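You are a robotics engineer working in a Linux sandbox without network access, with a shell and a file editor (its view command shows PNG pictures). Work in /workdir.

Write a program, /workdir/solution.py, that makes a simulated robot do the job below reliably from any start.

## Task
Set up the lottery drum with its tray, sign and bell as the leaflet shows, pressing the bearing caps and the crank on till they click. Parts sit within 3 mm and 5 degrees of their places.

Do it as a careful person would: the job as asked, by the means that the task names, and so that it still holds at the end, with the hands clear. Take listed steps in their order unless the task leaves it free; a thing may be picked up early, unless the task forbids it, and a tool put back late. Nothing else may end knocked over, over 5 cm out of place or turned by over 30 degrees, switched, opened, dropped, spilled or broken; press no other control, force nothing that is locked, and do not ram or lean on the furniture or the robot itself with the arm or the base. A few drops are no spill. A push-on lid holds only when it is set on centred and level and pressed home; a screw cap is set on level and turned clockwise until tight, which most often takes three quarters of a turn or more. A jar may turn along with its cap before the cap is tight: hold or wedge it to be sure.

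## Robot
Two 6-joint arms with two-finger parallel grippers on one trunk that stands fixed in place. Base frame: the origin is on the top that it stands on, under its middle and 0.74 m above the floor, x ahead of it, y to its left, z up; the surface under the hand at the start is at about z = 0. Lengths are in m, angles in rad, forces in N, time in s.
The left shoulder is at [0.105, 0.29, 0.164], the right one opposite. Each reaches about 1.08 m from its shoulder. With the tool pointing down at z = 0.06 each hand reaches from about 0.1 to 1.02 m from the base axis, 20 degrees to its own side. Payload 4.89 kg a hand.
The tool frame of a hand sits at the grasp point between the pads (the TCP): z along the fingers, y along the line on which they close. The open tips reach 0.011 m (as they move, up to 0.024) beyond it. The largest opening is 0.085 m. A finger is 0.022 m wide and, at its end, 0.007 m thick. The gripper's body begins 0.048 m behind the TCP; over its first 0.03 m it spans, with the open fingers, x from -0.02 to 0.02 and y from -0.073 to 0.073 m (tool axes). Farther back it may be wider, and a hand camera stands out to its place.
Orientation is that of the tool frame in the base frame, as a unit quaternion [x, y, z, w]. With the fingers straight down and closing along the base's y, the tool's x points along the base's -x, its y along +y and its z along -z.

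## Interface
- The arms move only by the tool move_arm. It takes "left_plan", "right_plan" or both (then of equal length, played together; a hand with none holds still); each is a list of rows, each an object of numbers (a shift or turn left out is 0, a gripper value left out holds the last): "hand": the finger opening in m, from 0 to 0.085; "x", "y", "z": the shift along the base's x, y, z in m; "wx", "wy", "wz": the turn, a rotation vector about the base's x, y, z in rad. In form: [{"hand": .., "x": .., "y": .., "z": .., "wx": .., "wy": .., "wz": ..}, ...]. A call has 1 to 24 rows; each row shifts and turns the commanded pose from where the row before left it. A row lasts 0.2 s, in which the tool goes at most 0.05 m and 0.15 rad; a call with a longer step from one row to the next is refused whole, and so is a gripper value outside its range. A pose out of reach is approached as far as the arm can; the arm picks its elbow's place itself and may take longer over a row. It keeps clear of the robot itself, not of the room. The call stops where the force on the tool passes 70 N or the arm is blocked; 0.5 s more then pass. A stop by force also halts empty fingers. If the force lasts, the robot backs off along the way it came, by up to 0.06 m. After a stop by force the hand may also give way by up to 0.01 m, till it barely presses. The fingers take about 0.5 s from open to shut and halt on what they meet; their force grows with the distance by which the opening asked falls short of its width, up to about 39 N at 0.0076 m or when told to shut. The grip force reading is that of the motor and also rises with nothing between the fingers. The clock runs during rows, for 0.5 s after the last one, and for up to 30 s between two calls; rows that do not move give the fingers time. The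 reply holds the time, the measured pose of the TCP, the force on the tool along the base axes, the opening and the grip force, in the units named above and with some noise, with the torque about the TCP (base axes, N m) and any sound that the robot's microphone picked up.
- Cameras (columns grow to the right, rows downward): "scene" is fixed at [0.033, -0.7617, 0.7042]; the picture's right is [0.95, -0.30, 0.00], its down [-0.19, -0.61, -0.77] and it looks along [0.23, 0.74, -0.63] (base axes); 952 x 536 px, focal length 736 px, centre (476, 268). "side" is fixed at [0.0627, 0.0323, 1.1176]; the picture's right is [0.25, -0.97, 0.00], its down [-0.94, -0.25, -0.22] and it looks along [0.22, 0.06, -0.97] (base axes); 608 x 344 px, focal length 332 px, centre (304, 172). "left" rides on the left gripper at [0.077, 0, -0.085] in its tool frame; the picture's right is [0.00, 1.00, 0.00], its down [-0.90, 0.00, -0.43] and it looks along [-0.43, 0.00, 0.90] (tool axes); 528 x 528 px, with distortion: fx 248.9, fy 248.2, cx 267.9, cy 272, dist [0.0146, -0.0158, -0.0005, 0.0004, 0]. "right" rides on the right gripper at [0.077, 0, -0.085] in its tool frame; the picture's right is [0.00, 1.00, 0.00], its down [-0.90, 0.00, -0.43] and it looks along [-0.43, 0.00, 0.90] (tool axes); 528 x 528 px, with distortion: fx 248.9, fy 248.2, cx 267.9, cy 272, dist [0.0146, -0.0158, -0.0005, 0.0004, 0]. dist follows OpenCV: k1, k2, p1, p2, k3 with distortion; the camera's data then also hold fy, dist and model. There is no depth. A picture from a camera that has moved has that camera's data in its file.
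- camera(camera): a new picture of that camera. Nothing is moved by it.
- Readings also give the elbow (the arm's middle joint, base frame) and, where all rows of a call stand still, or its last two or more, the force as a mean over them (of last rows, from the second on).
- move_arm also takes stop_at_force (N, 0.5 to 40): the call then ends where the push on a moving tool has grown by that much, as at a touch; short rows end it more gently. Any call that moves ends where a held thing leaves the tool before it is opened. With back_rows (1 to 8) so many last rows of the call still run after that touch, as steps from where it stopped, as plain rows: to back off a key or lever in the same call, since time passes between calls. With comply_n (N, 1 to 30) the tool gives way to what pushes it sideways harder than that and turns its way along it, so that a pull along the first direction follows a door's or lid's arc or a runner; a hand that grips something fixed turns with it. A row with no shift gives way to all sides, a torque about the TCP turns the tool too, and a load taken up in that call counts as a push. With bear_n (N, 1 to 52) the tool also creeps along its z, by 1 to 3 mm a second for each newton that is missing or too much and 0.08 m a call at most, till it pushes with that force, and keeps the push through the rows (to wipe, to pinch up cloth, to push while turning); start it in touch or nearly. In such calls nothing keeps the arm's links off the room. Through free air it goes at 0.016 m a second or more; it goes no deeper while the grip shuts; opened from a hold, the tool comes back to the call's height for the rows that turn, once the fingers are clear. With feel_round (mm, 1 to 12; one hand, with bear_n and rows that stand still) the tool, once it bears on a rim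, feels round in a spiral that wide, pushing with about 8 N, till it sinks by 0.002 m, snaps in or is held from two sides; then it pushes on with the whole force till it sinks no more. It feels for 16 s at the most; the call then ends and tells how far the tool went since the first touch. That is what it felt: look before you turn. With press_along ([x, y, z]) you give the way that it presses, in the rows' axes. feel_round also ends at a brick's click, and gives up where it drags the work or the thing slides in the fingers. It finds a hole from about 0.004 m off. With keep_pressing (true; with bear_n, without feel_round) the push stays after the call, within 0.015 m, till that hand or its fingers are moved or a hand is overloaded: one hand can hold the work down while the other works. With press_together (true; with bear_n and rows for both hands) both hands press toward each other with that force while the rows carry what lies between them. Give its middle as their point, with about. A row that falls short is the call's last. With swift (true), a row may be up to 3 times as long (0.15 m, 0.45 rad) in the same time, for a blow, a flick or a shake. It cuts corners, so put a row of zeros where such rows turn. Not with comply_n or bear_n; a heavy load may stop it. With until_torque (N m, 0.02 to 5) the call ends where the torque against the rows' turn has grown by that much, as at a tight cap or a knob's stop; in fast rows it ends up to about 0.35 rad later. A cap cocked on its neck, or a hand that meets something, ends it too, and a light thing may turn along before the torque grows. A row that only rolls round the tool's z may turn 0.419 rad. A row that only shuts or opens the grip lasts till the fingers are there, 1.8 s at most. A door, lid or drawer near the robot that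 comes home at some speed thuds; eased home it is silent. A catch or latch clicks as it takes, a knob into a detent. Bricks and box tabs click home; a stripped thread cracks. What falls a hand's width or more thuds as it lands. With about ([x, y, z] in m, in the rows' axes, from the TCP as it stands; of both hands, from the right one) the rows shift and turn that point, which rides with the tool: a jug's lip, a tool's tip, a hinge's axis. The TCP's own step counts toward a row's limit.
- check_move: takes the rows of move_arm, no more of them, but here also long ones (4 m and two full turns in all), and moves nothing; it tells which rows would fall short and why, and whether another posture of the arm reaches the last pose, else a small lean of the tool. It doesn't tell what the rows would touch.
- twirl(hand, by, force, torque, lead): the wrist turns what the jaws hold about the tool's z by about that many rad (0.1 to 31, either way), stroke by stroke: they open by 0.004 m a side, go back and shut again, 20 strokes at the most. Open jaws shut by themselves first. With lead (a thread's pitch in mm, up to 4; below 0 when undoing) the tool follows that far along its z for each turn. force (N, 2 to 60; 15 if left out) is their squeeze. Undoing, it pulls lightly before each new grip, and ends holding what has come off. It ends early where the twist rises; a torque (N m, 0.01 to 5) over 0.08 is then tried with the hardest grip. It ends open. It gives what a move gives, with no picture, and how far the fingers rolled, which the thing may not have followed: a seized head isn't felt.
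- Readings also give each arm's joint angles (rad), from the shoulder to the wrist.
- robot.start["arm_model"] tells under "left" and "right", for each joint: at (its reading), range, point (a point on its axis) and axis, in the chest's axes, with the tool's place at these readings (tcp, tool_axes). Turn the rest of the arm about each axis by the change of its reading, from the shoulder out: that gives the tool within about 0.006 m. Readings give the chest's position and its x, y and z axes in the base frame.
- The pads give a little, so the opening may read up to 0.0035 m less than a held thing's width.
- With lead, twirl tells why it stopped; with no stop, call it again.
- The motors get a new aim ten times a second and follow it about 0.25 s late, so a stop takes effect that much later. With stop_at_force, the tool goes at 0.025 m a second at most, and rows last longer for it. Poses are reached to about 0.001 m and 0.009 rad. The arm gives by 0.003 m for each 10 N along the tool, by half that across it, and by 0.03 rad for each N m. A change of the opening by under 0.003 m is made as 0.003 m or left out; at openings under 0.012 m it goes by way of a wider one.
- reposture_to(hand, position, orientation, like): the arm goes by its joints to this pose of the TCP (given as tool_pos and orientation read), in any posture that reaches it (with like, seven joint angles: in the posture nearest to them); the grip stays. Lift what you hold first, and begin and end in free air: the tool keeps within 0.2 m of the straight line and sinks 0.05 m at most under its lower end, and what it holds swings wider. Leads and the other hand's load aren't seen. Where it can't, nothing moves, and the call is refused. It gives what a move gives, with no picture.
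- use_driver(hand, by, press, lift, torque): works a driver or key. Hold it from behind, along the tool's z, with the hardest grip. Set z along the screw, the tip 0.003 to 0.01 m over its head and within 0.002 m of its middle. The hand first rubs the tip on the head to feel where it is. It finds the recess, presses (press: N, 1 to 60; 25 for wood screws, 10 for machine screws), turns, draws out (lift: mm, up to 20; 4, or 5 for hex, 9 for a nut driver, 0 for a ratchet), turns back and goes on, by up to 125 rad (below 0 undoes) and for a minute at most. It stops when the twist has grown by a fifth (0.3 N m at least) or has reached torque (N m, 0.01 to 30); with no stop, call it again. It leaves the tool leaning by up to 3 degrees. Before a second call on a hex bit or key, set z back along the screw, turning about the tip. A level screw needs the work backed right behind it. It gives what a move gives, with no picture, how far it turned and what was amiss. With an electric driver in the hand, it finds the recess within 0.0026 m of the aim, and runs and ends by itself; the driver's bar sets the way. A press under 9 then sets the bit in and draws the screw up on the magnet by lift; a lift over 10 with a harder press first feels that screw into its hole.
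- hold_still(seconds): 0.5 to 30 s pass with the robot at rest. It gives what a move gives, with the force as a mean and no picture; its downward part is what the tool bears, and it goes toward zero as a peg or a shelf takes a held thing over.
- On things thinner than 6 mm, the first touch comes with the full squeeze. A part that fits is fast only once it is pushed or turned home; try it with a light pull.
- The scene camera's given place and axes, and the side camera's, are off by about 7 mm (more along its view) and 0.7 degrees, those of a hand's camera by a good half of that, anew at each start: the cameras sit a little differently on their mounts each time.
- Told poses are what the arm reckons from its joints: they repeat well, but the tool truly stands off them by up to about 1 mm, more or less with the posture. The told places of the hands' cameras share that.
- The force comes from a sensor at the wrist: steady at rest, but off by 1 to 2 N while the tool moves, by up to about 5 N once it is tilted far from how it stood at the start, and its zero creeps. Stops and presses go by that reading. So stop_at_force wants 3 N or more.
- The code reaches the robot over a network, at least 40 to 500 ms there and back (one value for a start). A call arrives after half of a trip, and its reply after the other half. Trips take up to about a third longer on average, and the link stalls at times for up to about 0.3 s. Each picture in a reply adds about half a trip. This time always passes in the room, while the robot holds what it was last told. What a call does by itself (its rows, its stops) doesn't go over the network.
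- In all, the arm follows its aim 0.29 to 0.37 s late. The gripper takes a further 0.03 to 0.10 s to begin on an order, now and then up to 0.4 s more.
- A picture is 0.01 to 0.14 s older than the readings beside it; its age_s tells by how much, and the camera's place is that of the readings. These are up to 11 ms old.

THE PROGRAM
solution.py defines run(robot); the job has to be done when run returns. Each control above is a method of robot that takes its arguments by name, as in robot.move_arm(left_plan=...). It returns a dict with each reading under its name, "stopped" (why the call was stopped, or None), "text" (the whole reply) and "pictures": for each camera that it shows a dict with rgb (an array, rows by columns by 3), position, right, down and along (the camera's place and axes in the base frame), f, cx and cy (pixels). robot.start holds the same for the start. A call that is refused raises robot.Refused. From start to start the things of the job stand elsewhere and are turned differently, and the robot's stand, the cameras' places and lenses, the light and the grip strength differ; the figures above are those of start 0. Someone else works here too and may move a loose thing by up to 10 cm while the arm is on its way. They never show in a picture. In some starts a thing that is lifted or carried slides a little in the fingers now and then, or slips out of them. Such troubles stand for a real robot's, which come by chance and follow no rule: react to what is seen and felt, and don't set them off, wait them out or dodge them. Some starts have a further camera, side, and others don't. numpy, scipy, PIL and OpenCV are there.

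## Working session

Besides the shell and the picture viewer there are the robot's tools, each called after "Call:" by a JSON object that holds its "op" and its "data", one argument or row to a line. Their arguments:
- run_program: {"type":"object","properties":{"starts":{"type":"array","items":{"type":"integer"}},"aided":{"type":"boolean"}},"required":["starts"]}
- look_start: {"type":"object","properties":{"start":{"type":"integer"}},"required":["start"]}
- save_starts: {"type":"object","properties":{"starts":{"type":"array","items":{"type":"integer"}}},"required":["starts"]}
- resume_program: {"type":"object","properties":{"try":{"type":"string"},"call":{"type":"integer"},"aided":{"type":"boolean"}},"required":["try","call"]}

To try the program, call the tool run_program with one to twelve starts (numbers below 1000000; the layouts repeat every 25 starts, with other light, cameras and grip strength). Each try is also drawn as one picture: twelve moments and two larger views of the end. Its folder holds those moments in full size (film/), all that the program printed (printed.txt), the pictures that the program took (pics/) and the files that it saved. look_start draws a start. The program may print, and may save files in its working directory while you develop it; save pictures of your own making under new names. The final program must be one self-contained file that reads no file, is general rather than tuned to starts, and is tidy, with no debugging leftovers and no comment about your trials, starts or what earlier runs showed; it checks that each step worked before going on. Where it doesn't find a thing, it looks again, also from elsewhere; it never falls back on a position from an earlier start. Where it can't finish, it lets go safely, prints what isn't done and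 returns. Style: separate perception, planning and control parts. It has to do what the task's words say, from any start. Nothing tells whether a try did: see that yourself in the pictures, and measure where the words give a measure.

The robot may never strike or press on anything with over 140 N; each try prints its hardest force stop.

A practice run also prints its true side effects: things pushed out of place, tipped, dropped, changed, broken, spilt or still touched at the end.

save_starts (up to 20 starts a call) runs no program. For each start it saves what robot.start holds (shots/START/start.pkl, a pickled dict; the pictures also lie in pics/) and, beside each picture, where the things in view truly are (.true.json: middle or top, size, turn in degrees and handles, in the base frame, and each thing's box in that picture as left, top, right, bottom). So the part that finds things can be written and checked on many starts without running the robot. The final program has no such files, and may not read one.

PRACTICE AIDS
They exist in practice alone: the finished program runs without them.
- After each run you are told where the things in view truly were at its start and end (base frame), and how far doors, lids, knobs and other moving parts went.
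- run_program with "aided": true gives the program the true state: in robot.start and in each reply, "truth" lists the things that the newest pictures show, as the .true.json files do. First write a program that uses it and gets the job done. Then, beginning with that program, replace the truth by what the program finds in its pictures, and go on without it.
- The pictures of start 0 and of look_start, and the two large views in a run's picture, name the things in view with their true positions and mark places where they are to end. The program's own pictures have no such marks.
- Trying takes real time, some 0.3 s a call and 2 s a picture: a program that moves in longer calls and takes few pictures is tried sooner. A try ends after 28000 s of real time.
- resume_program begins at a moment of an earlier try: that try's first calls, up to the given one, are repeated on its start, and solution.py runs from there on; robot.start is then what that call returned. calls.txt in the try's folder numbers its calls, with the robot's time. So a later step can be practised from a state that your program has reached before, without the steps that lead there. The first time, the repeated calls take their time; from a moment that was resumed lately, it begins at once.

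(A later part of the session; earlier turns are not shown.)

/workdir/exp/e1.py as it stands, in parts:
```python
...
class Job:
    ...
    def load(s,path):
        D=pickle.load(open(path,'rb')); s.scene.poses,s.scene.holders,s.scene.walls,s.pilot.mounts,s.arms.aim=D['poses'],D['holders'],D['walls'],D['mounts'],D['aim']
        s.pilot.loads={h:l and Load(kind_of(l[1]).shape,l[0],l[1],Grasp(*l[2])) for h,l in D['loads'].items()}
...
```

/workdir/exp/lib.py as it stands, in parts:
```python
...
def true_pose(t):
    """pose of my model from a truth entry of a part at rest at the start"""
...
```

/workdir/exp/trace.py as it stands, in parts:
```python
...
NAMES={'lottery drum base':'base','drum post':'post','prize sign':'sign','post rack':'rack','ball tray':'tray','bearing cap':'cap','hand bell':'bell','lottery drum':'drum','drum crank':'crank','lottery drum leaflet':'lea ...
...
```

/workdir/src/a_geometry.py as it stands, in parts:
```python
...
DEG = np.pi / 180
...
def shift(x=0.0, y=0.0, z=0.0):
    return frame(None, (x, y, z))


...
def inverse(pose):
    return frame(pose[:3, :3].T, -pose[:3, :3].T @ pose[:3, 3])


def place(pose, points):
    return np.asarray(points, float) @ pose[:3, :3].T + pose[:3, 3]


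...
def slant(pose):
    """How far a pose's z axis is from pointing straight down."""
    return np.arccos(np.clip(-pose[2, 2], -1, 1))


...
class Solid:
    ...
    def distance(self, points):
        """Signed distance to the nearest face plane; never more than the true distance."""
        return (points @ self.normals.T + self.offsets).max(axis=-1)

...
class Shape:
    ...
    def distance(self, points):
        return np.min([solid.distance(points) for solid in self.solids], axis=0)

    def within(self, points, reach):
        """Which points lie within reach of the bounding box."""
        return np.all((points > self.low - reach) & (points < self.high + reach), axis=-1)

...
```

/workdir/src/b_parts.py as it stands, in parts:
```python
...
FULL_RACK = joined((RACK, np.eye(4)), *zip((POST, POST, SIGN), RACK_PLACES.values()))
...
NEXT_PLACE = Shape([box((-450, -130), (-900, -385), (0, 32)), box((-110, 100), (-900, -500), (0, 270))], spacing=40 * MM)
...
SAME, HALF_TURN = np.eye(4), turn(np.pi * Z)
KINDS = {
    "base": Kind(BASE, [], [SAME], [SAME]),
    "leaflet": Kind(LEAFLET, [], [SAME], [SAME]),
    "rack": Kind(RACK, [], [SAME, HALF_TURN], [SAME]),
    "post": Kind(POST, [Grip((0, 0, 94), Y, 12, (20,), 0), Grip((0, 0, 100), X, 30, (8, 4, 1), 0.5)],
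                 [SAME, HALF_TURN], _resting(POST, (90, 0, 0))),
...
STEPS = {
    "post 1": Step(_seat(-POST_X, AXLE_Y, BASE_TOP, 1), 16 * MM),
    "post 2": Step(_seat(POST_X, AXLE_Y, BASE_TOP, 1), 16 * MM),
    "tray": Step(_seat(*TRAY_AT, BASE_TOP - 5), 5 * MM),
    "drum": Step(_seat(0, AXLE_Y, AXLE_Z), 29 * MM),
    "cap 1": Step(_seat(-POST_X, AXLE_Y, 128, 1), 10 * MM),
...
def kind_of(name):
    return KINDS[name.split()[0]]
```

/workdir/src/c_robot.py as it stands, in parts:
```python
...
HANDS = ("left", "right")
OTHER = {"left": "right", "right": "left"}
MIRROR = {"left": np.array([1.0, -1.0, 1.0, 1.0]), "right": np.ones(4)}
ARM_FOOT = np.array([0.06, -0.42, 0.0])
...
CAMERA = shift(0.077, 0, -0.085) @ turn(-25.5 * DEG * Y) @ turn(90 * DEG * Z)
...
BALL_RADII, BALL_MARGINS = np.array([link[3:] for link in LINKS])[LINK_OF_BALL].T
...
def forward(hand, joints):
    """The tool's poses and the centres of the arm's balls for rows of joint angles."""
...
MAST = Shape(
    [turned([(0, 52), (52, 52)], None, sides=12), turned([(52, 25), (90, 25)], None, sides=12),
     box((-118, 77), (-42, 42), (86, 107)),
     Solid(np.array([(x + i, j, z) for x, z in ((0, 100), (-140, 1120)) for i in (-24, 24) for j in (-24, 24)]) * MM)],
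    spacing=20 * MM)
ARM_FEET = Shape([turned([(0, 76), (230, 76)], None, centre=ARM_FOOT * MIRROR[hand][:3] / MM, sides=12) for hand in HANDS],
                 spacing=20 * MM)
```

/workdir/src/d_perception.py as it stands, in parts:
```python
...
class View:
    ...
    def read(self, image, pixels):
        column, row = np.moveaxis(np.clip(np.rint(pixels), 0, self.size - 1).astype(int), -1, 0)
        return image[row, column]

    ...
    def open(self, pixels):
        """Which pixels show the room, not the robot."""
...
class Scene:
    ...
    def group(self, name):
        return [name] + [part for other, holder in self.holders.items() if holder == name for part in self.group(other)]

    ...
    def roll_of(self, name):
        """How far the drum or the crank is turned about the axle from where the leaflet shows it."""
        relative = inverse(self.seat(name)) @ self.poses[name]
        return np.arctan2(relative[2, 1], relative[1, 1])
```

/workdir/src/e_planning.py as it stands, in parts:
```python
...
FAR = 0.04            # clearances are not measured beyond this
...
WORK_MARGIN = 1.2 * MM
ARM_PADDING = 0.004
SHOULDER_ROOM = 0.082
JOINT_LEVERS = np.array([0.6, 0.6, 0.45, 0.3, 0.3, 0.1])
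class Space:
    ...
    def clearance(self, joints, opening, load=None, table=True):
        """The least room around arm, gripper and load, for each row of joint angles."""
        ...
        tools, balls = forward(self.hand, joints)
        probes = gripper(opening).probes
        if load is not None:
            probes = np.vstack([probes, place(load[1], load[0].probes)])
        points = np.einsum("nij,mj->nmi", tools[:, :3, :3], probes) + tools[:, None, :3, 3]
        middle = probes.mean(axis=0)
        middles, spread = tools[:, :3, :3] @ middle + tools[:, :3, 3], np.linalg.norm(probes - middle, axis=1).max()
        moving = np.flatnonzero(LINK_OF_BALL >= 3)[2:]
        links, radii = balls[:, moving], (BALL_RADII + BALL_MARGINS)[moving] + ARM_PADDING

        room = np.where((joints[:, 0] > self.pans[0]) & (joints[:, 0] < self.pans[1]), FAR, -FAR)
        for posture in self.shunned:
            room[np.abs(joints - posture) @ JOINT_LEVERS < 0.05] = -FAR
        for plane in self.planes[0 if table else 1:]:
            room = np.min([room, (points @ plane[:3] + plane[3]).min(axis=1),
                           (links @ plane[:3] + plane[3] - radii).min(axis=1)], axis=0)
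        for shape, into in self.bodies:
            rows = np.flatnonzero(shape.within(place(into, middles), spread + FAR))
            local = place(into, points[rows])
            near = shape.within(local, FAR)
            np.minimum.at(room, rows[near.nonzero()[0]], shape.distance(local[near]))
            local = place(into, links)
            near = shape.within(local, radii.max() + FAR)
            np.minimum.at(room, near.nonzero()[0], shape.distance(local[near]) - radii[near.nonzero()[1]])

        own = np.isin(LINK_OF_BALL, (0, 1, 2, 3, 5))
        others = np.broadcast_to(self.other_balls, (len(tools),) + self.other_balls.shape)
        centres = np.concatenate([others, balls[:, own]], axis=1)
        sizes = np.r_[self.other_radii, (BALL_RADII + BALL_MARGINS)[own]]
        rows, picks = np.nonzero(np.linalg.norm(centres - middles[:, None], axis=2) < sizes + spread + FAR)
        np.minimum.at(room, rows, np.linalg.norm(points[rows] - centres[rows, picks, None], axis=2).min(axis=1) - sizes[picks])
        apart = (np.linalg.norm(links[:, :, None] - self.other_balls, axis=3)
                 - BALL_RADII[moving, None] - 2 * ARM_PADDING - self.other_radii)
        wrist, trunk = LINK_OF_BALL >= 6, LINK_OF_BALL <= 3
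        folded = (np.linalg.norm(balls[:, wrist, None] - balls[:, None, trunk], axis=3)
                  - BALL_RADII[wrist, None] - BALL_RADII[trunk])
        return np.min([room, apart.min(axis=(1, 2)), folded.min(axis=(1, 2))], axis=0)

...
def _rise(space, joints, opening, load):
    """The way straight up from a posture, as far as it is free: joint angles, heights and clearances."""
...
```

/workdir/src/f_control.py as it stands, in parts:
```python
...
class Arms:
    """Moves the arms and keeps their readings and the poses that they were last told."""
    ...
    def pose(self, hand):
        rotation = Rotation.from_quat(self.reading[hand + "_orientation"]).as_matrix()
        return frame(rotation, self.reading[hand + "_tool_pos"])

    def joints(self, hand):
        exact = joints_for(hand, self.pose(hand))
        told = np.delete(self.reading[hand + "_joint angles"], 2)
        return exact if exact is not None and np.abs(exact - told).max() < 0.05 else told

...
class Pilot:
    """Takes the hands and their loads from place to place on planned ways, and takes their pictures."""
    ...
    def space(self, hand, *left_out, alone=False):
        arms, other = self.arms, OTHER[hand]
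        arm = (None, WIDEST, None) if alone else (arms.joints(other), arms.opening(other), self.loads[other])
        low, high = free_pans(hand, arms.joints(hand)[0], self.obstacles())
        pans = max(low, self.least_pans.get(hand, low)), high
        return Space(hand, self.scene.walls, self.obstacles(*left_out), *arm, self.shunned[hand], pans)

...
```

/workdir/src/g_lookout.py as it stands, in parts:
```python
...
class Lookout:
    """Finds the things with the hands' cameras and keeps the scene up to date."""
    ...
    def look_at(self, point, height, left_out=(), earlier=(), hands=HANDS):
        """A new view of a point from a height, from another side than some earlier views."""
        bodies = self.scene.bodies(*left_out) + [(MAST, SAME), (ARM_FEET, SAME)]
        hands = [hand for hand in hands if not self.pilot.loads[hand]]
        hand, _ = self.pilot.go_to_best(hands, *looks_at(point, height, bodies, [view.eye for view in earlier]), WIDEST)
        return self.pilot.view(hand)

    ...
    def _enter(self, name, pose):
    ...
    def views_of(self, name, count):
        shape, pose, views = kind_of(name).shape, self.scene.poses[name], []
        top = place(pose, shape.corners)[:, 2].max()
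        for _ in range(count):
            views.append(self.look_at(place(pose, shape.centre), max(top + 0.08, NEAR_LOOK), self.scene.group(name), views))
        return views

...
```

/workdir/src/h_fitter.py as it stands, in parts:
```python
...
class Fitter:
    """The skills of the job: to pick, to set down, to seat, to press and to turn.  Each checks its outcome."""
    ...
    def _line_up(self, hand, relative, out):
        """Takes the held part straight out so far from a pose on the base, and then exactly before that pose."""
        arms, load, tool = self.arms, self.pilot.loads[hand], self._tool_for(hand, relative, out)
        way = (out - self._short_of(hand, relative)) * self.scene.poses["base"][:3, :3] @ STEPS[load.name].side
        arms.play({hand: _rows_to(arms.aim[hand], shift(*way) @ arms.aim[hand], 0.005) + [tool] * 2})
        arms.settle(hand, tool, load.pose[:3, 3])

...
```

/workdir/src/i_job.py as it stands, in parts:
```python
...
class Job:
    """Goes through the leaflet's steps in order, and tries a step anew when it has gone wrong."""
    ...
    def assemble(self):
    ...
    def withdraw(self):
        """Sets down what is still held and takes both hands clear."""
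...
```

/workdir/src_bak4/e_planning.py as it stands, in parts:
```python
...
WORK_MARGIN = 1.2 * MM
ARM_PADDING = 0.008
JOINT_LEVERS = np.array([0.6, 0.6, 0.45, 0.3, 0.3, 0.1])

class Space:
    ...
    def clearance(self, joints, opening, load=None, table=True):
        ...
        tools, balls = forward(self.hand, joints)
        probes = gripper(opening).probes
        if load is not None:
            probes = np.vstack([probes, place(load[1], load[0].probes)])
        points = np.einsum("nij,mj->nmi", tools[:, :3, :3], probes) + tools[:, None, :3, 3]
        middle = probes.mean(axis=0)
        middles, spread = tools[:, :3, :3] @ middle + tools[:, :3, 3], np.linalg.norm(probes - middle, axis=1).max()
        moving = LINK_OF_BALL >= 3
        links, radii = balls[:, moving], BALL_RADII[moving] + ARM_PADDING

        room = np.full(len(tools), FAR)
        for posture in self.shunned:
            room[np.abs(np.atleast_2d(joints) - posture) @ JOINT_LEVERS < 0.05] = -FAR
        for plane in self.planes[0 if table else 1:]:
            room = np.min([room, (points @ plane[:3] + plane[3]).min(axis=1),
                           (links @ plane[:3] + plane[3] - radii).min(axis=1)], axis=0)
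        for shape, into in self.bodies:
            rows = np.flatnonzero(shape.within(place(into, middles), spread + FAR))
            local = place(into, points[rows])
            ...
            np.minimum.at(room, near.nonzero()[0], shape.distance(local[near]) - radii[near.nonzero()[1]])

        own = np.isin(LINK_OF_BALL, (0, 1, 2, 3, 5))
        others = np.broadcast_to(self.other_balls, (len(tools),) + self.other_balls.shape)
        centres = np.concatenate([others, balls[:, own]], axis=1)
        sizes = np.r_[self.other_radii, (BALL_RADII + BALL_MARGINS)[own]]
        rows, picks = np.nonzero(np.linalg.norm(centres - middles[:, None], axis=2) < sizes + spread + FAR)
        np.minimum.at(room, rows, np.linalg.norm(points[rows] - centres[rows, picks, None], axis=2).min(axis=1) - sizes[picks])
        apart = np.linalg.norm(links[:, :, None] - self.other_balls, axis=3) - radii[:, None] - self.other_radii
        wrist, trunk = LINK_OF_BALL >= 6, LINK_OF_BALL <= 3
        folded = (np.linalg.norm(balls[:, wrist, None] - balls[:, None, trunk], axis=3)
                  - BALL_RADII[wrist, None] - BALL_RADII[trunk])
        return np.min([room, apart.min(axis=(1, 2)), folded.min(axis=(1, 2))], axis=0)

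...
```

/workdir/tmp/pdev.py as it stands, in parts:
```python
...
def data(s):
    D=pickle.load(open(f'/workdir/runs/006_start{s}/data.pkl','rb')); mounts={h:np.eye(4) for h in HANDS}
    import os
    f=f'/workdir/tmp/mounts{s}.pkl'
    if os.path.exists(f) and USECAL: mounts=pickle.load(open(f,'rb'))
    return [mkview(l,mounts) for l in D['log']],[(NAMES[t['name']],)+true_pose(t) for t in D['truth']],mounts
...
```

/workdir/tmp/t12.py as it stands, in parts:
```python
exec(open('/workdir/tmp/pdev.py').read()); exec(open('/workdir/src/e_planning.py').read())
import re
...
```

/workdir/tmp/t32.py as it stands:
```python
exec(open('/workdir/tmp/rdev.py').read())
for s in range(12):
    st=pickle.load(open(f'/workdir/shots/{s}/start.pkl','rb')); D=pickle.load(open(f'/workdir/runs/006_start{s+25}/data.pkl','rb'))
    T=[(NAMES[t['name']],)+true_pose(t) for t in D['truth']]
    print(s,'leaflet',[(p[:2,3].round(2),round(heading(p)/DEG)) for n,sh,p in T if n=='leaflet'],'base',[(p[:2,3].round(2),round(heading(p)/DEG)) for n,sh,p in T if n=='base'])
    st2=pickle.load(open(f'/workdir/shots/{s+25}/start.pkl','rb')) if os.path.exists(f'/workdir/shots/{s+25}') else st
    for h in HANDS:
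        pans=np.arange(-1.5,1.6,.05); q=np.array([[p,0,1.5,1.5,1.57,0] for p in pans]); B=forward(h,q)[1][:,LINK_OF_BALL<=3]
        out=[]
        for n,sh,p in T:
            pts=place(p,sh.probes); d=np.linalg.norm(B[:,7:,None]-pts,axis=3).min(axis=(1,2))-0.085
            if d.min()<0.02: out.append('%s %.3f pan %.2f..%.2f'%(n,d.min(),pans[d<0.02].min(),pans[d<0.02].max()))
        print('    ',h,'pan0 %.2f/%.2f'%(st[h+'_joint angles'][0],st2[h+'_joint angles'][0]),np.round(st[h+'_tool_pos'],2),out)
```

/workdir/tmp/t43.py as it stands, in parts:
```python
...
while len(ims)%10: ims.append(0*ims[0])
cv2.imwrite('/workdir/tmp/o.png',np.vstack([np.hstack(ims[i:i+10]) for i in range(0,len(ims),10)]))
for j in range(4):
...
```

```bash
cd /workdir && cat > tmp/dry.py <<'EOF'
# planning-only dry run: perception replaced by truth
import sys,traceback
exec(open('/workdir/tmp/rdev.py').read()); exec(open('/workdir/tmp/mock.py').read())
VERB=False
class Dry(Mock):
    def __init__(s,n):
        super().__init__(n); s.job=None; s.grip=None
    def check_move(s,**k): return {}
    def move_arm(s,left_plan=None,right_plan=None,**kw):
        r=super().move_arm(left_plan,right_plan,**kw); r['stopped']=None; r['heard']='snap' if 'bear_n' in kw else None
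        for h in HANDS:
            if s.grip and s.grip[0]==h and r[h+'_width']==0: r[h+'_width']=s.grip[1]
        return r
def make(n,things=None):
    D=pickle.load(open(f'/workdir/runs/006_start{n+25}/data.pkl','rb')); T=[(NAMES[t['name']],)+true_pose(t) for t in D['truth']]
    m=Dry(n); job=Job(m); m.job=job; P={}
    for k,sh,p in T: P.setdefault(k,[]).append(p)
    P={k:v[0] for k,v in P.items() if k not in('cap','post','sign')}|{'cap 1':P['cap'][0],'cap 2':P['cap'][1],'_sign':P['sign'][0]}
    if (inverse(P['rack'])@P['_sign'])[1,3]<0: P['rack']=P['rack']@HALF_TURN
    job.true=P; return job
class V:
    def __init__(s,T): s.tool=T; s.eye=place(T,CAMERA[:3,3])
Pilot.view=lambda s,hand,picture=None: V(s.arms.pose(hand))
search_leaflet=lambda views:(1,JOB.true['leaflet'])
walls_around=lambda leaflet,views:[-inverse(leaflet@shift(x=0.09))[0],-inverse(leaflet@shift(y=WALL))[1]]
WALL=0.55
fit=lambda shape,pose,*a,**k:pose
slid_in_hand=lambda shape,g,views:g
between_pads=lambda *a:1
def _find(s,name,views=None,sure=0):
    if name in s.scene.poses:
        pt=place(s.scene.poses[name],kind_of(name).shape.centre); s.look_at(pt*(1,1,0)+0.02*Z,0.28,s.scene.group(name)); return s._enter(name,JOB.true.get('lost '+name,s.scene.poses[name]))
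    s._enter(name,JOB.true[name])
Lookout.find=_find; Lookout.review=lambda s,v:None; Lookout.measure=lambda s,n,v:None; Lookout.shows=lambda s,n,v:1
def _roll(s,span): s.views_of('drum',2); return s.scene.roll_of('drum')
Lookout.drum_roll=_roll
def _pk(s,hand,rel,out): s._line_up(hand,rel,0); return 0
Fitter._peck=_pk
def _po(s,hand,rel,stand): s._line_up(hand,rel,0); return True
Fitter._push_on=_po
_feel=Arms.feel
def feel(s,hand,target,force,step=0.004):
    _feel(s,hand,target,force,step); f=sys._getframe(1).f_code.co_name
    if f=='set_down' and step<0.002: _feel(s,hand,shift(z=0.012)@target,force); return True
    if f=='press_cap': _feel(s,hand,shift(z=0.006)@target,force); return True
    return False
Arms.feel=feel
_pick=Fitter.pick
def pick(s,name,carry):
    s.arms.robot.grip=(carry.hand,carry.grasp.width); LOGS.append('%s:%s/%.0f/%.0f°/%.1f'%(name,carry.hand[0],carry.grasp.width*1e3,slant(carry.target@carry.grasp.tool)/DEG,carry.cost)); _pick(s,name,carry)
Fitter.pick=pick
_lg=Fitter._let_go
def lg(s,*a): s.arms.robot.grip=None; _lg(s,*a)
Fitter._let_go=lg
_td=Fitter.turn_drum
def td(s,*a): _td(s,*a); LOGS.append('roll %.0f'%(s.scene.roll_of('drum')/DEG))
Fitter.turn_drum=td
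def dry(n,hook=None):
    global JOB,LOGS
    JOB=make(n); LOGS=[]; t=time.time()
    if hook: hook(JOB)
    try: JOB.assemble()
    except Trouble as e: print('STOPPED',e)
    JOB.withdraw()
    print(n,'OK' if all(map(JOB.done,STEPS)) else 'FAILED','sim %.0f cpu %.0f'%(JOB.arms.reading['clock'],time.time()-t),*LOGS,flush=True)
if __name__=='__main__' and len(sys.argv)>1 and sys.argv[0].endswith('dry.py'):
    for n in map(int,sys.argv[1:]): dry(n)
EOF
export OMP_NUM_THREADS=1; (python tmp/dry.py 0 1 2 3 4 5 > tmp/o1.txt 2>&1 &) ; python tmp/dry.py 6 7 8 9 10 11 > tmp/o2.txt 2>&1; sleep 20; cat tmp/o1.txt tmp/o2.txt
```

```text
6 OK sim 622 cpu 15 post 1:l/12/0°/0.5 post 2:l/12/0°/0.2 tray:r/50/0°/1.2 drum:r/54/0°/0.1 cap 1:r/37/15°/2.4 cap 2:l/37/15°/1.5 roll -90 crank:r/22/15°/1.6 roll -0 sign:l/6/0°/0.2 bell:r/16/15°/1.1 roll -0
cap 1: no hand can take it to its place.
cap 1: no hand can take it to its place.
cap 1: no hand can take it to its place.
cap 1: no hand can take it to its place.
cap 1: no hand can take it to its place.
cap 1: no hand can take it to its place.
cap 1: no hand can take it to its place.
cap 1: no hand can take it to its place.
STOPPED gave up on the cap 1
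7 FAILED sim 228 cpu 107 post 1:l/12/0°/0.4 post 2:l/12/0°/0.1 tray:r/50/0°/1.7 drum:r/54/0°/0.2
8 OK sim 652 cpu 16 post 1:l/12/0°/0.5 post 2:l/12/0°/0.1 tray:r/70/30°/3.2 tray:r/70/15°/2.8 drum:r/54/0°/0.2 cap 1:l/37/15°/1.4 cap 2:r/37/15°/2.1 roll -90 crank:r/22/0°/0.6 roll -0 sign:l/6/0°/0.2 bell:r/16/0°/0.2 roll -0
tray: no hand can take it to its place.
tray: no hand can take it to its place.
tray: no hand can take it to its place.
tray: no hand can take it to its place.
tray: no hand can take it to its place.
tray: no hand can take it to its place.
tray: no hand can take it to its place.
tray: no hand can take it to its place.
STOPPED gave up on the tray
9 FAILED sim 151 cpu 92 post 1:l/12/0°/0.9 post 2:l/12/30°/1.3
STOPPED no hand can get there
10 FAILED sim 29 cpu 0
11 OK sim 581 cpu 16 post 1:l/12/0°/0.5 post 2:l/12/0°/0.1 tray:l/50/0°/1.1 drum:r/54/0°/0.2 cap 1:r/37/15°/1.9 cap 2:l/37/15°/1.5 roll -90 crank:r/22/0°/0.7 roll -0 sign:l/6/0°/0.2 bell:r/16/15°/0.9 roll -0
```

```bash
cd /workdir && sleep 45; cat tmp/o1.txt | uniq -c; cat > tmp/t50.py <<'EOF'
exec(open('/workdir/tmp/dry.py').read())
import matplotlib; 
EOF
python -c "import matplotlib" ; python tmp/t32.py
```

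```text
0 leaflet [(array([0.64, 0.05]), 6)] base [(array([0.41, 0.01]), -82)]
     left pan0 -0.33/-0.33 [0.51 0.43 0.27] []
     right pan0 0.44/0.44 [ 0.56 -0.04  0.27] []
1 leaflet [(array([0.59, 0.03]), 11)] base [(array([ 0.34, -0.02]), 87)]
     left pan0 -0.33/-0.33 [0.4  0.39 0.34] ['sign -0.005 pan -1.05..-0.25']
     right pan0 0.62/0.62 [0.47 0.04 0.3 ] []
2 leaflet [(array([0.62, 0.06]), 10)] base [(array([0.3 , 0.07]), -91)]
     left pan0 -0.53/-0.53 [0.43 0.48 0.29] []
     right pan0 0.74/0.74 [0.38 0.06 0.3 ] []
3 leaflet [(array([0.56, 0.05]), 7)] base [(array([ 0.24, -0.05]), 176)]
     left pan0 -0.58/-0.58 [0.34 0.44 0.3 ] []
     right pan0 0.74/0.74 [0.38 0.06 0.29] ['bell -0.016 pan -1.50..-0.55']
4 leaflet [(array([0.61, 0.04]), 7)] base [(array([ 0.37, -0.  ]), -77)]
     left pan0 -0.27/-0.27 [0.51 0.4  0.27] ['sign 0.001 pan -1.30..-0.60']
     right pan0 0.38/0.38 [ 0.56 -0.08  0.29] ['bell -0.002 pan -1.50..-0.80']
5 leaflet [(array([0.64, 0.2 ]), -8)] base [(array([0.4 , 0.22]), -97)]
     left pan0 -1.27/-1.27 [0.31 0.79 0.25] []
     right pan0 0.75/0.75 [0.38 0.06 0.29] []
6 leaflet [(array([0.6, 0. ]), -1)] base [(array([ 0.25, -0.02]), -168)]
     left pan0 -0.38/-0.38 [0.39 0.41 0.32] []
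     right pan0 0.59/0.59 [0.48 0.02 0.33] ['bell -0.005 pan -1.45..-0.60']
7 leaflet [(array([0.56, 0.1 ]), 9)] base [(array([0.28, 0.03]), -82)]
     left pan0 -0.47/-0.47 [0.43 0.45 0.34] []
     right pan0 0.01/0.01 [ 0.65 -0.28  0.27] ['bell 0.005 pan -0.80..-0.15']
8 leaflet [(array([0.61, 0.1 ]), 8)] base [(array([0.28, 0.07]), -159)]
     left pan0 -0.63/-0.63 [0.5  0.57 0.29] []
     right pan0 0.65/0.65 [0.47 0.06 0.27] []
9 leaflet [(array([ 0.62, -0.1 ]), -6)] base [(array([ 0.2 , -0.06]), 73)]
     left pan0 -0.23/-0.23 [0.42 0.37 0.32] []
     right pan0 0.01/0.01 [ 0.51 -0.28  0.27] ['bell -0.014 pan -1.50..-0.30']
10 leaflet [(array([ 0.58, -0.03]), 7)] base [(array([ 0.3, -0. ]), -13)]
     left pan0 -0.59/-0.59 [0.34 0.45 0.25] []
     right pan0 0.01/0.01 [ 0.51 -0.28  0.27] ['bell 0.003 pan -0.55..0.10']
11 leaflet [(array([0.62, 0.  ]), -2)] base [(array([0.33, 0.02]), -179)]
     left pan0 -0.47/-0.47 [0.56 0.52 0.26] []
     right pan0 0.71/0.71 [0.39 0.04 0.35] ['bell -0.002 pan -1.35..-0.55']Traceback (most recent call last):
  File "<string>", line 1, in <module>
    import matplotlib
ModuleNotFoundError: No module named 'matplotlib'
```

```bash
cd /workdir && sleep 30; cat tmp/o1.txt | uniq -c; pgrep -fa dry.py; cat > tmp/t50.py <<'EOF'
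exec(open('/workdir/tmp/dry.py').read())
def topview(job,arms=True,extra=()):
    im=np.full((480,640,3),255,np.uint8)
    def px(p): return np.c_[320-(p[:,1]-0.03)*450,400-p[:,0]*450].astype(np.int32)
    L=job.true['leaflet']
    bodies=[(kind_of(n).shape if n!='rack' else FULL_RACK,p,n) for n,p in job.true.items() if n[0]!='_' and not n.startswith('lost')]+[(NEXT_PLACE,L,''),(MAST,SAME,''),(ARM_FEET,SAME,'')]+list(extra)
    for sh,p,n in bodies:
        for so in sh.solids: cv2.polylines(im,[cv2.convexHull(px(place(p,so.corners)))],True,(0,0,0))
        cv2.putText(im,n,tuple(px(p[None,:3,3])[0]),0,0.4,(0,0,255))
    for h in HANDS: cv2.circle(im,tuple(px((ARM_FOOT*MIRROR[h][:3])[None])[0]),int(0.22*450),(200,150,0))
    return im
if __name__=='__main__' and sys.argv[0].endswith('t50.py'):
    ims=[topview(make(n)) for n in map(int,sys.argv[1:])]
    cv2.imwrite('/workdir/tmp/o.png',np.vstack([np.hstack(ims[i:i+2]) for i in range(0,len(ims),2)]))
EOF
python tmp/t50.py 7 9 10 2
```

```text
(no output)
```

View /workdir/tmp/o.png

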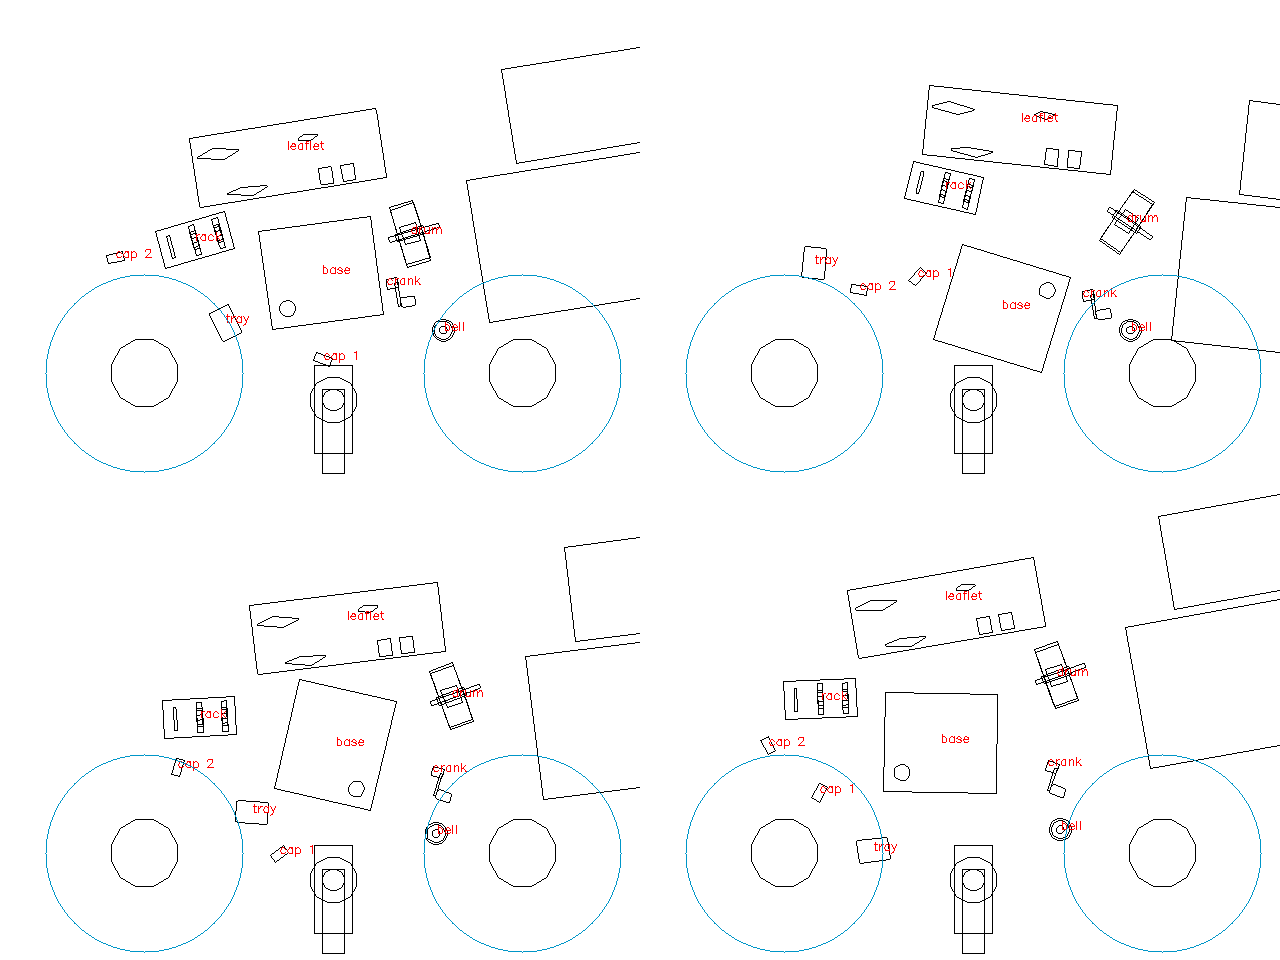

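```bash
cd /workdir && cat tmp/o1.txt | uniq -c; pkill -f dry.py; cat > tmp/t51.py <<'EOF'
exec(open('/workdir/tmp/rdev.py').read())
W={}
for s in range(25,37):
    views,T,m=data(s); L=[t[2] for t in T if t[0]=='leaflet'][0]
    w=walls_around(L,views); W[s-25]=w; print(s-25,(w[1]@L[:,3]).round(3), 'left foot to wall',(w[1]@np.r_[0.06,0.42,0,1]).round(3))
pickle.dump(W,open('/workdir/tmp/walls.pkl','wb'))
EOF
python tmp/t51.py; sed -i 's/^walls_around=lambda.*/walls_around=lambda leaflet,views:pickle.load(open("\/workdir\/tmp\/walls.pkl","rb"))[JOB.n]/; s/job.true=P; return job/job.true=P; job.n=n; return job/' tmp/dry.py; timeout -s INT 60 python tmp/dry.py 0 2>&1 | tail -n 30
```

```text
      2 crank: there is no free way for the right hand.
      6 crank: no hand can get there.
      8 sign: there is no free way for the right hand.
      1 STOPPED gave up on the sign
      1 0 FAILED sim 566 cpu 475 post 1:l/12/0°/0.5 post 2:l/12/0°/0.1 tray:l/50/0°/1.2 drum:l/54/0°/0.4 cap 1:l/37/30°/1.8 cap 1:l/37/15°/1.6 cap 2:l/37/15°/1.5 roll -110 crank:l/22/25°/2.2 roll -110 crank:l/22/20°/0.9 sign:l/6/0°/0.1 sign:l/6/0°/0.1 sign:l/6/0°/0.1 sign:l/6/0°/0.1 sign:l/6/0°/0.1 sign:l/6/0°/0.1 sign:l/6/0°/0.1 sign:l/6/0°/0.1
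      1 STOPPED no hand can get there
      1 1 FAILED sim 29 cpu 18
      8 post 1: no hand can take it to its place.
      1 STOPPED gave up on the post 1
      1 2 FAILED sim 329 cpu 22
0 0.561 left foot to wall 0.139
1 0.6 left foot to wall 0.121
2 0.651 left foot to wall 0.203
3 0.573 left foot to wall 0.138
4 0.6 left foot to wall 0.137
5 0.609 left foot to wall 0.458
6 0.54 left foot to wall 0.15
7 0.579 left foot to wall 0.193
8 0.636 left foot to wall 0.243
9 0.603 left foot to wall 0.145
10 0.66 left foot to wall 0.139
11 0.636 left foot to wall 0.247
0 OK sim 590 cpu 13 post 1:l/12/0°/0.4 post 2:l/12/0°/0.1 tray:r/50/0°/1.1 drum:r/54/0°/0.1 cap 1:r/37/15°/2.0 cap 2:l/37/15°/1.5 roll -90 crank:r/22/0°/0.6 roll -0 sign:l/6/0°/0.1 bell:r/16/0°/0.1 roll -0
```

```bash
cd /workdir && python - <<'EOF'
def sub(f,a,b):
    s=open(f).read(); assert s.count(a)==1,(f,a,s.count(a)); open(f,'w').write(s.replace(a,b))
f='src/e_planning.py'
sub(f,'''ARM_PADDING = 0.004
''','''ARM_PADDING = 0.008
''')
sub(f,'''        links, radii = balls[:, moving], (BALL_RADII + BALL_MARGINS)[moving] + ARM_PADDING
''','''        links, radii = balls[:, moving], BALL_RADII[moving] + ARM_PADDING
        wide = radii + np.clip(BALL_MARGINS[moving] - ARM_PADDING / 2, 0, 0.02)
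''')
sub(f,'''            near = shape.within(local, radii.max() + FAR)
            np.minimum.at(room, near.nonzero()[0], shape.distance(local[near]) - radii[near.nonzero()[1]])
''','''            near = shape.within(local, wide.max() + FAR)
            np.minimum.at(room, near.nonzero()[0], shape.distance(local[near]) - wide[near.nonzero()[1]])
''')
sub(f,'''        apart = (np.linalg.norm(links[:, :, None] - self.other_balls, axis=3)
                 - BALL_RADII[moving, None] - 2 * ARM_PADDING - self.other_radii)
''','''        apart = np.linalg.norm(links[:, :, None] - self.other_balls, axis=3) - radii[:, None] - self.other_radii
''')
EOF
sed -i 's/^VERB=False/ATTEMPTS=2/' tmp/dry.py
export OMP_NUM_THREADS=1; (timeout 500 python tmp/dry.py 0 1 2 3 4 5 > tmp/o1.txt 2>&1 &) ; timeout 500 python tmp/dry.py 6 7 8 9 10 11 > tmp/o2.txt 2>&1; while pgrep -f dry.py >/dev/null; do sleep 2; done; cat tmp/o1.txt tmp/o2.txt | uniq -c
```

```text
      1 0 OK sim 566 cpu 12 post 1:l/12/0°/0.4 post 2:l/12/0°/0.1 tray:r/50/0°/1.1 drum:r/54/0°/0.1 cap 1:l/37/15°/1.6 cap 2:l/37/15°/1.5 roll -90 crank:r/22/0°/0.6 roll -0 sign:l/6/0°/0.1 bell:r/16/0°/0.1 roll -0
      2 crank: no hand can get there.
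      2 sign: there is no free way for the left hand.
      1 STOPPED gave up on the sign
      1 1 FAILED sim 455 cpu 118 post 1:r/12/0°/0.7 post 2:r/12/0°/0.7 tray:r/70/0°/1.5 drum:r/54/0°/0.3 cap 1:r/37/15°/2.0 cap 2:r/37/15°/2.4 roll -70 crank:r/22/20°/1.2 sign:r/6/0°/0.9 sign:r/6/0°/0.9
      2 tray: no hand can take it to its place.
      1 STOPPED gave up on the tray
      1 2 FAILED sim 121 cpu 97 post 1:l/12/0°/0.4 post 2:l/12/0°/0.1
      1 3 OK sim 685 cpu 45 post 1:r/12/0°/0.7 post 2:r/12/0°/0.4 tray:l/70/15°/3.2 drum:r/54/0°/0.2 cap 1:r/19/0°/2.3 cap 1:r/37/15°/1.4 cap 2:r/37/0°/1.7 cap 2:r/37/15°/2.2 roll -90 crank:l/22/0°/1.3 roll 0 sign:l/6/15°/0.7 bell:r/16/30°/1.7 roll 0
      1 crank: the way down is not free for the left hand.
      1 crank: no hand can get there.
      2 sign: there is no free way for the right hand.
      1 STOPPED gave up on the sign
      1 4 FAILED sim 475 cpu 112 post 1:r/12/0°/1.0 post 2:l/12/0°/0.1 tray:l/70/15°/2.4 drum:r/54/0°/0.1 cap 1:r/37/15°/2.1 cap 2:l/37/15°/1.6 roll -110 crank:l/22/20°/1.3 roll -110 crank:l/22/20°/1.3 sign:l/6/0°/0.8 sign:l/6/0°/0.8
      1 5 OK sim 611 cpu 13 post 1:l/12/0°/0.3 post 2:l/12/0°/0.0 tray:l/50/0°/1.0 drum:r/54/0°/0.3 cap 1:l/37/15°/1.4 cap 2:l/37/15°/2.1 roll -90 crank:r/22/0°/0.7 roll -0 sign:l/6/0°/0.1 bell:l/16/0°/0.2 roll -0
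      1 6 OK sim 599 cpu 27 post 1:l/12/0°/0.5 post 2:l/12/0°/0.2 tray:l/50/0°/1.2 drum:r/54/0°/0.1 cap 1:r/37/15°/2.4 cap 2:l/37/15°/1.5 roll -90 crank:l/22/0°/1.2 roll -0 sign:l/6/0°/0.2 bell:r/16/15°/1.1 roll -0
      2 cap 1: no hand can take it to its place.
      1 STOPPED gave up on the cap 1
      1 7 FAILED sim 205 cpu 28 post 1:l/12/0°/0.4 post 2:l/12/0°/0.1 tray:r/50/0°/1.7 drum:r/54/0°/0.2
      1 MOCK: out of reach left
      1 8 OK sim 580 cpu 10 post 1:l/12/0°/0.5 post 2:l/12/0°/0.1 tray:l/50/30°/3.2 drum:r/54/0°/0.2 cap 1:l/37/15°/1.4 cap 2:l/37/15°/1.7 roll -90 crank:r/22/0°/0.6 roll -0 sign:l/6/0°/0.2 bell:r/16/0°/0.2 roll -0
      2 crank: no hand can take it to its place.
      1 STOPPED gave up on the crank
      1 9 FAILED sim 381 cpu 10 post 1:l/12/0°/0.5 post 2:l/12/0°/0.2 tray:l/50/0°/1.3 drum:r/54/0°/0.2 cap 1:l/37/15°/1.5 cap 2:l/37/15°/1.6 roll -90 roll -90
      2 sign: there is no free way for the right hand.
      1 STOPPED gave up on the sign
      1 10 FAILED sim 558 cpu 36 post 1:l/12/0°/0.5 post 2:l/12/0°/0.1 tray:r/50/0°/1.4 drum:r/54/0°/0.1 cap 1:r/37/15°/2.2 cap 2:l/19/15°/2.0 cap 2:r/37/15°/1.5 roll -90 crank:l/22/0°/1.1 roll 0 sign:r/6/15°/1.2 sign:r/6/15°/1.2
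      1 11 OK sim 551 cpu 9 post 1:l/12/0°/0.5 post 2:l/12/0°/0.1 tray:l/50/0°/1.1 drum:r/54/0°/0.2 cap 1:l/37/15°/1.5 cap 2:l/37/15°/1.5 roll -90 crank:l/22/0°/0.7 roll -0 sign:l/6/0°/0.2 bell:r/16/15°/0.9 roll -0
```

```bash
cd /workdir && cat >> tmp/dry.py <<'EOF'
def why(space,joints,opening,load=None):
    import copy
    names={id(k.shape):n for n,k in KINDS.items()}|{id(MAST):'mast',id(NEXT_PLACE):'next'}
    def part(**k):
        s=copy.copy(space); s.bodies=[]; s.planes=np.array([(0,0,1,9.)]); s.pans=(-9,9); s.shunned=[]; s.other_balls=space.other_balls[:1]; s.other_radii=space.other_radii[:1]
        vars(s).update(k); return s.clearance(joints,opening,load).min()
    own=part(); out={'self':own}
    for i,p in enumerate(space.planes): out['plane%d'%i]=part(planes=p[None])
    for i,b in enumerate(space.bodies): out[names.get(id(b[0]),'gripper')+str(i)]=part(bodies=[b])
    out['pans']=part(pans=space.pans); out['otherarm']=part(other_balls=space.other_balls,other_radii=space.other_radii)
    return {k:round(v*1000) for k,v in out.items() if v<0.03 and (k=='self' or v<own)}
EOF
cat > tmp/t52.py <<'EOF'
exec(open('/workdir/tmp/dry.py').read())
np.set_printoptions(precision=2,suppress=True,linewidth=200)
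ATTEMPTS=1
_pr=plan_route
def plan_route(space,a,b,w,load=None,lowest=0):
    r=_pr(space,a,b,w,load,lowest)
    if r is None:
        print('NO ROUTE',space.hand,LOGS[-1:],'pans',np.array(space.pans),'w',round(w,3),'load',load and load.name)
        for q in(a,b):
            p,h,room=_rise(space,q,w,load); print('   ',q,forward(space.hand,q)[0][0][:3,3],why(space,q,w,load),'rise to %.2f'%h[-1],why(space,p[-1],w,load))
        print('    other',JOB.arms.joints(OTHER[space.hand]),JOB.arms.pose(OTHER[space.hand])[:3,3])
        G[0]+=1
        if G[0]>2: raise SystemExit
    return r
G=[0]
for n in map(int,sys.argv[1:]):
    G[0]=0
    try: dry(n)
    except SystemExit: pass
EOF
export OMP_NUM_THREADS=1; timeout 550 python tmp/t52.py 1 4 10
```

```text
NO ROUTE left ['crank:r/22/20°/1.2'] pans [-0.54  3.14] w 0.0 load None
    [ 1.22  0.49  1.66  1.8   2.36 -0.06] [ 0.29 -0.1   0.13] {'self': 9, 'otherarm': 8} rise to 0.13 {'self': 9, 'otherarm': 8}
    [0.   0.   1.05 1.05 1.57 0.  ] [0.5  0.29 0.54] {} rise to 0.54 {}
    other [ 0.67  0.37  1.54  1.64  1.34 -0.88] [0.38 0.07 0.18]
NO ROUTE left ['crank:r/22/20°/1.2'] pans [-0.54  3.14] w 0.0 load None
    [ 1.22  0.49  1.66  1.8   2.36 -0.06] [ 0.29 -0.1   0.13] {'self': 9, 'otherarm': 8} rise to 0.13 {'self': 9, 'otherarm': 8}
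    [0.   0.   1.05 1.05 1.57 0.  ] [0.5  0.29 0.54] {} rise to 0.54 {}
    other [ 0.67  0.37  1.54  1.64  1.34 -0.88] [0.38 0.07 0.18]
NO ROUTE left ['crank:r/22/20°/1.2'] pans [-0.54  3.14] w 0.0 load None
    [ 1.22  0.49  1.66  1.8   2.36 -0.06] [ 0.29 -0.1   0.13] {'self': 9, 'otherarm': 8} rise to 0.13 {'self': 9, 'otherarm': 8}
    [0.   0.   1.05 1.05 1.57 0.  ] [0.5  0.29 0.54] {} rise to 0.54 {}
    other [ 0.67  0.37  1.54  1.64  1.34 -0.88] [0.38 0.07 0.18]
crank: the way down is not free for the left hand.
STOPPED gave up on the crank
4 FAILED sim 393 cpu 11 post 1:r/12/0°/1.0 post 2:l/12/0°/0.1 tray:l/70/15°/2.4 drum:r/54/0°/0.1 cap 1:r/37/15°/2.1 cap 2:l/37/15°/1.6 roll -110 crank:l/22/20°/1.3
NO ROUTE right ['sign:r/6/15°/1.2'] pans [-3.14  3.14] w 0.026 load None
    [-0.85 -0.25  1.4   1.15  1.57  0.  ] [ 0.39 -0.6   0.49] {} rise to 0.49 {}
    [0.96 1.02 0.51 1.37 1.37 0.89] [0.38 0.35 0.15] {'sign2': 16, 'mast13': 25} rise to 0.20 {'mast13': 27}
    other [ 0.95  0.    1.05  1.05  1.57 -0.  ] [ 0.21 -0.02  0.54]
sign: there is no free way for the right hand.
STOPPED gave up on the sign
10 FAILED sim 558 cpu 29 post 1:l/12/0°/0.5 post 2:l/12/0°/0.1 tray:r/50/0°/1.4 drum:r/54/0°/0.1 cap 1:r/37/15°/2.2 cap 2:l/19/15°/2.0 cap 2:r/37/15°/1.5 roll -90 crank:l/22/0°/1.1 roll 0 sign:r/6/15°/1.2
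```

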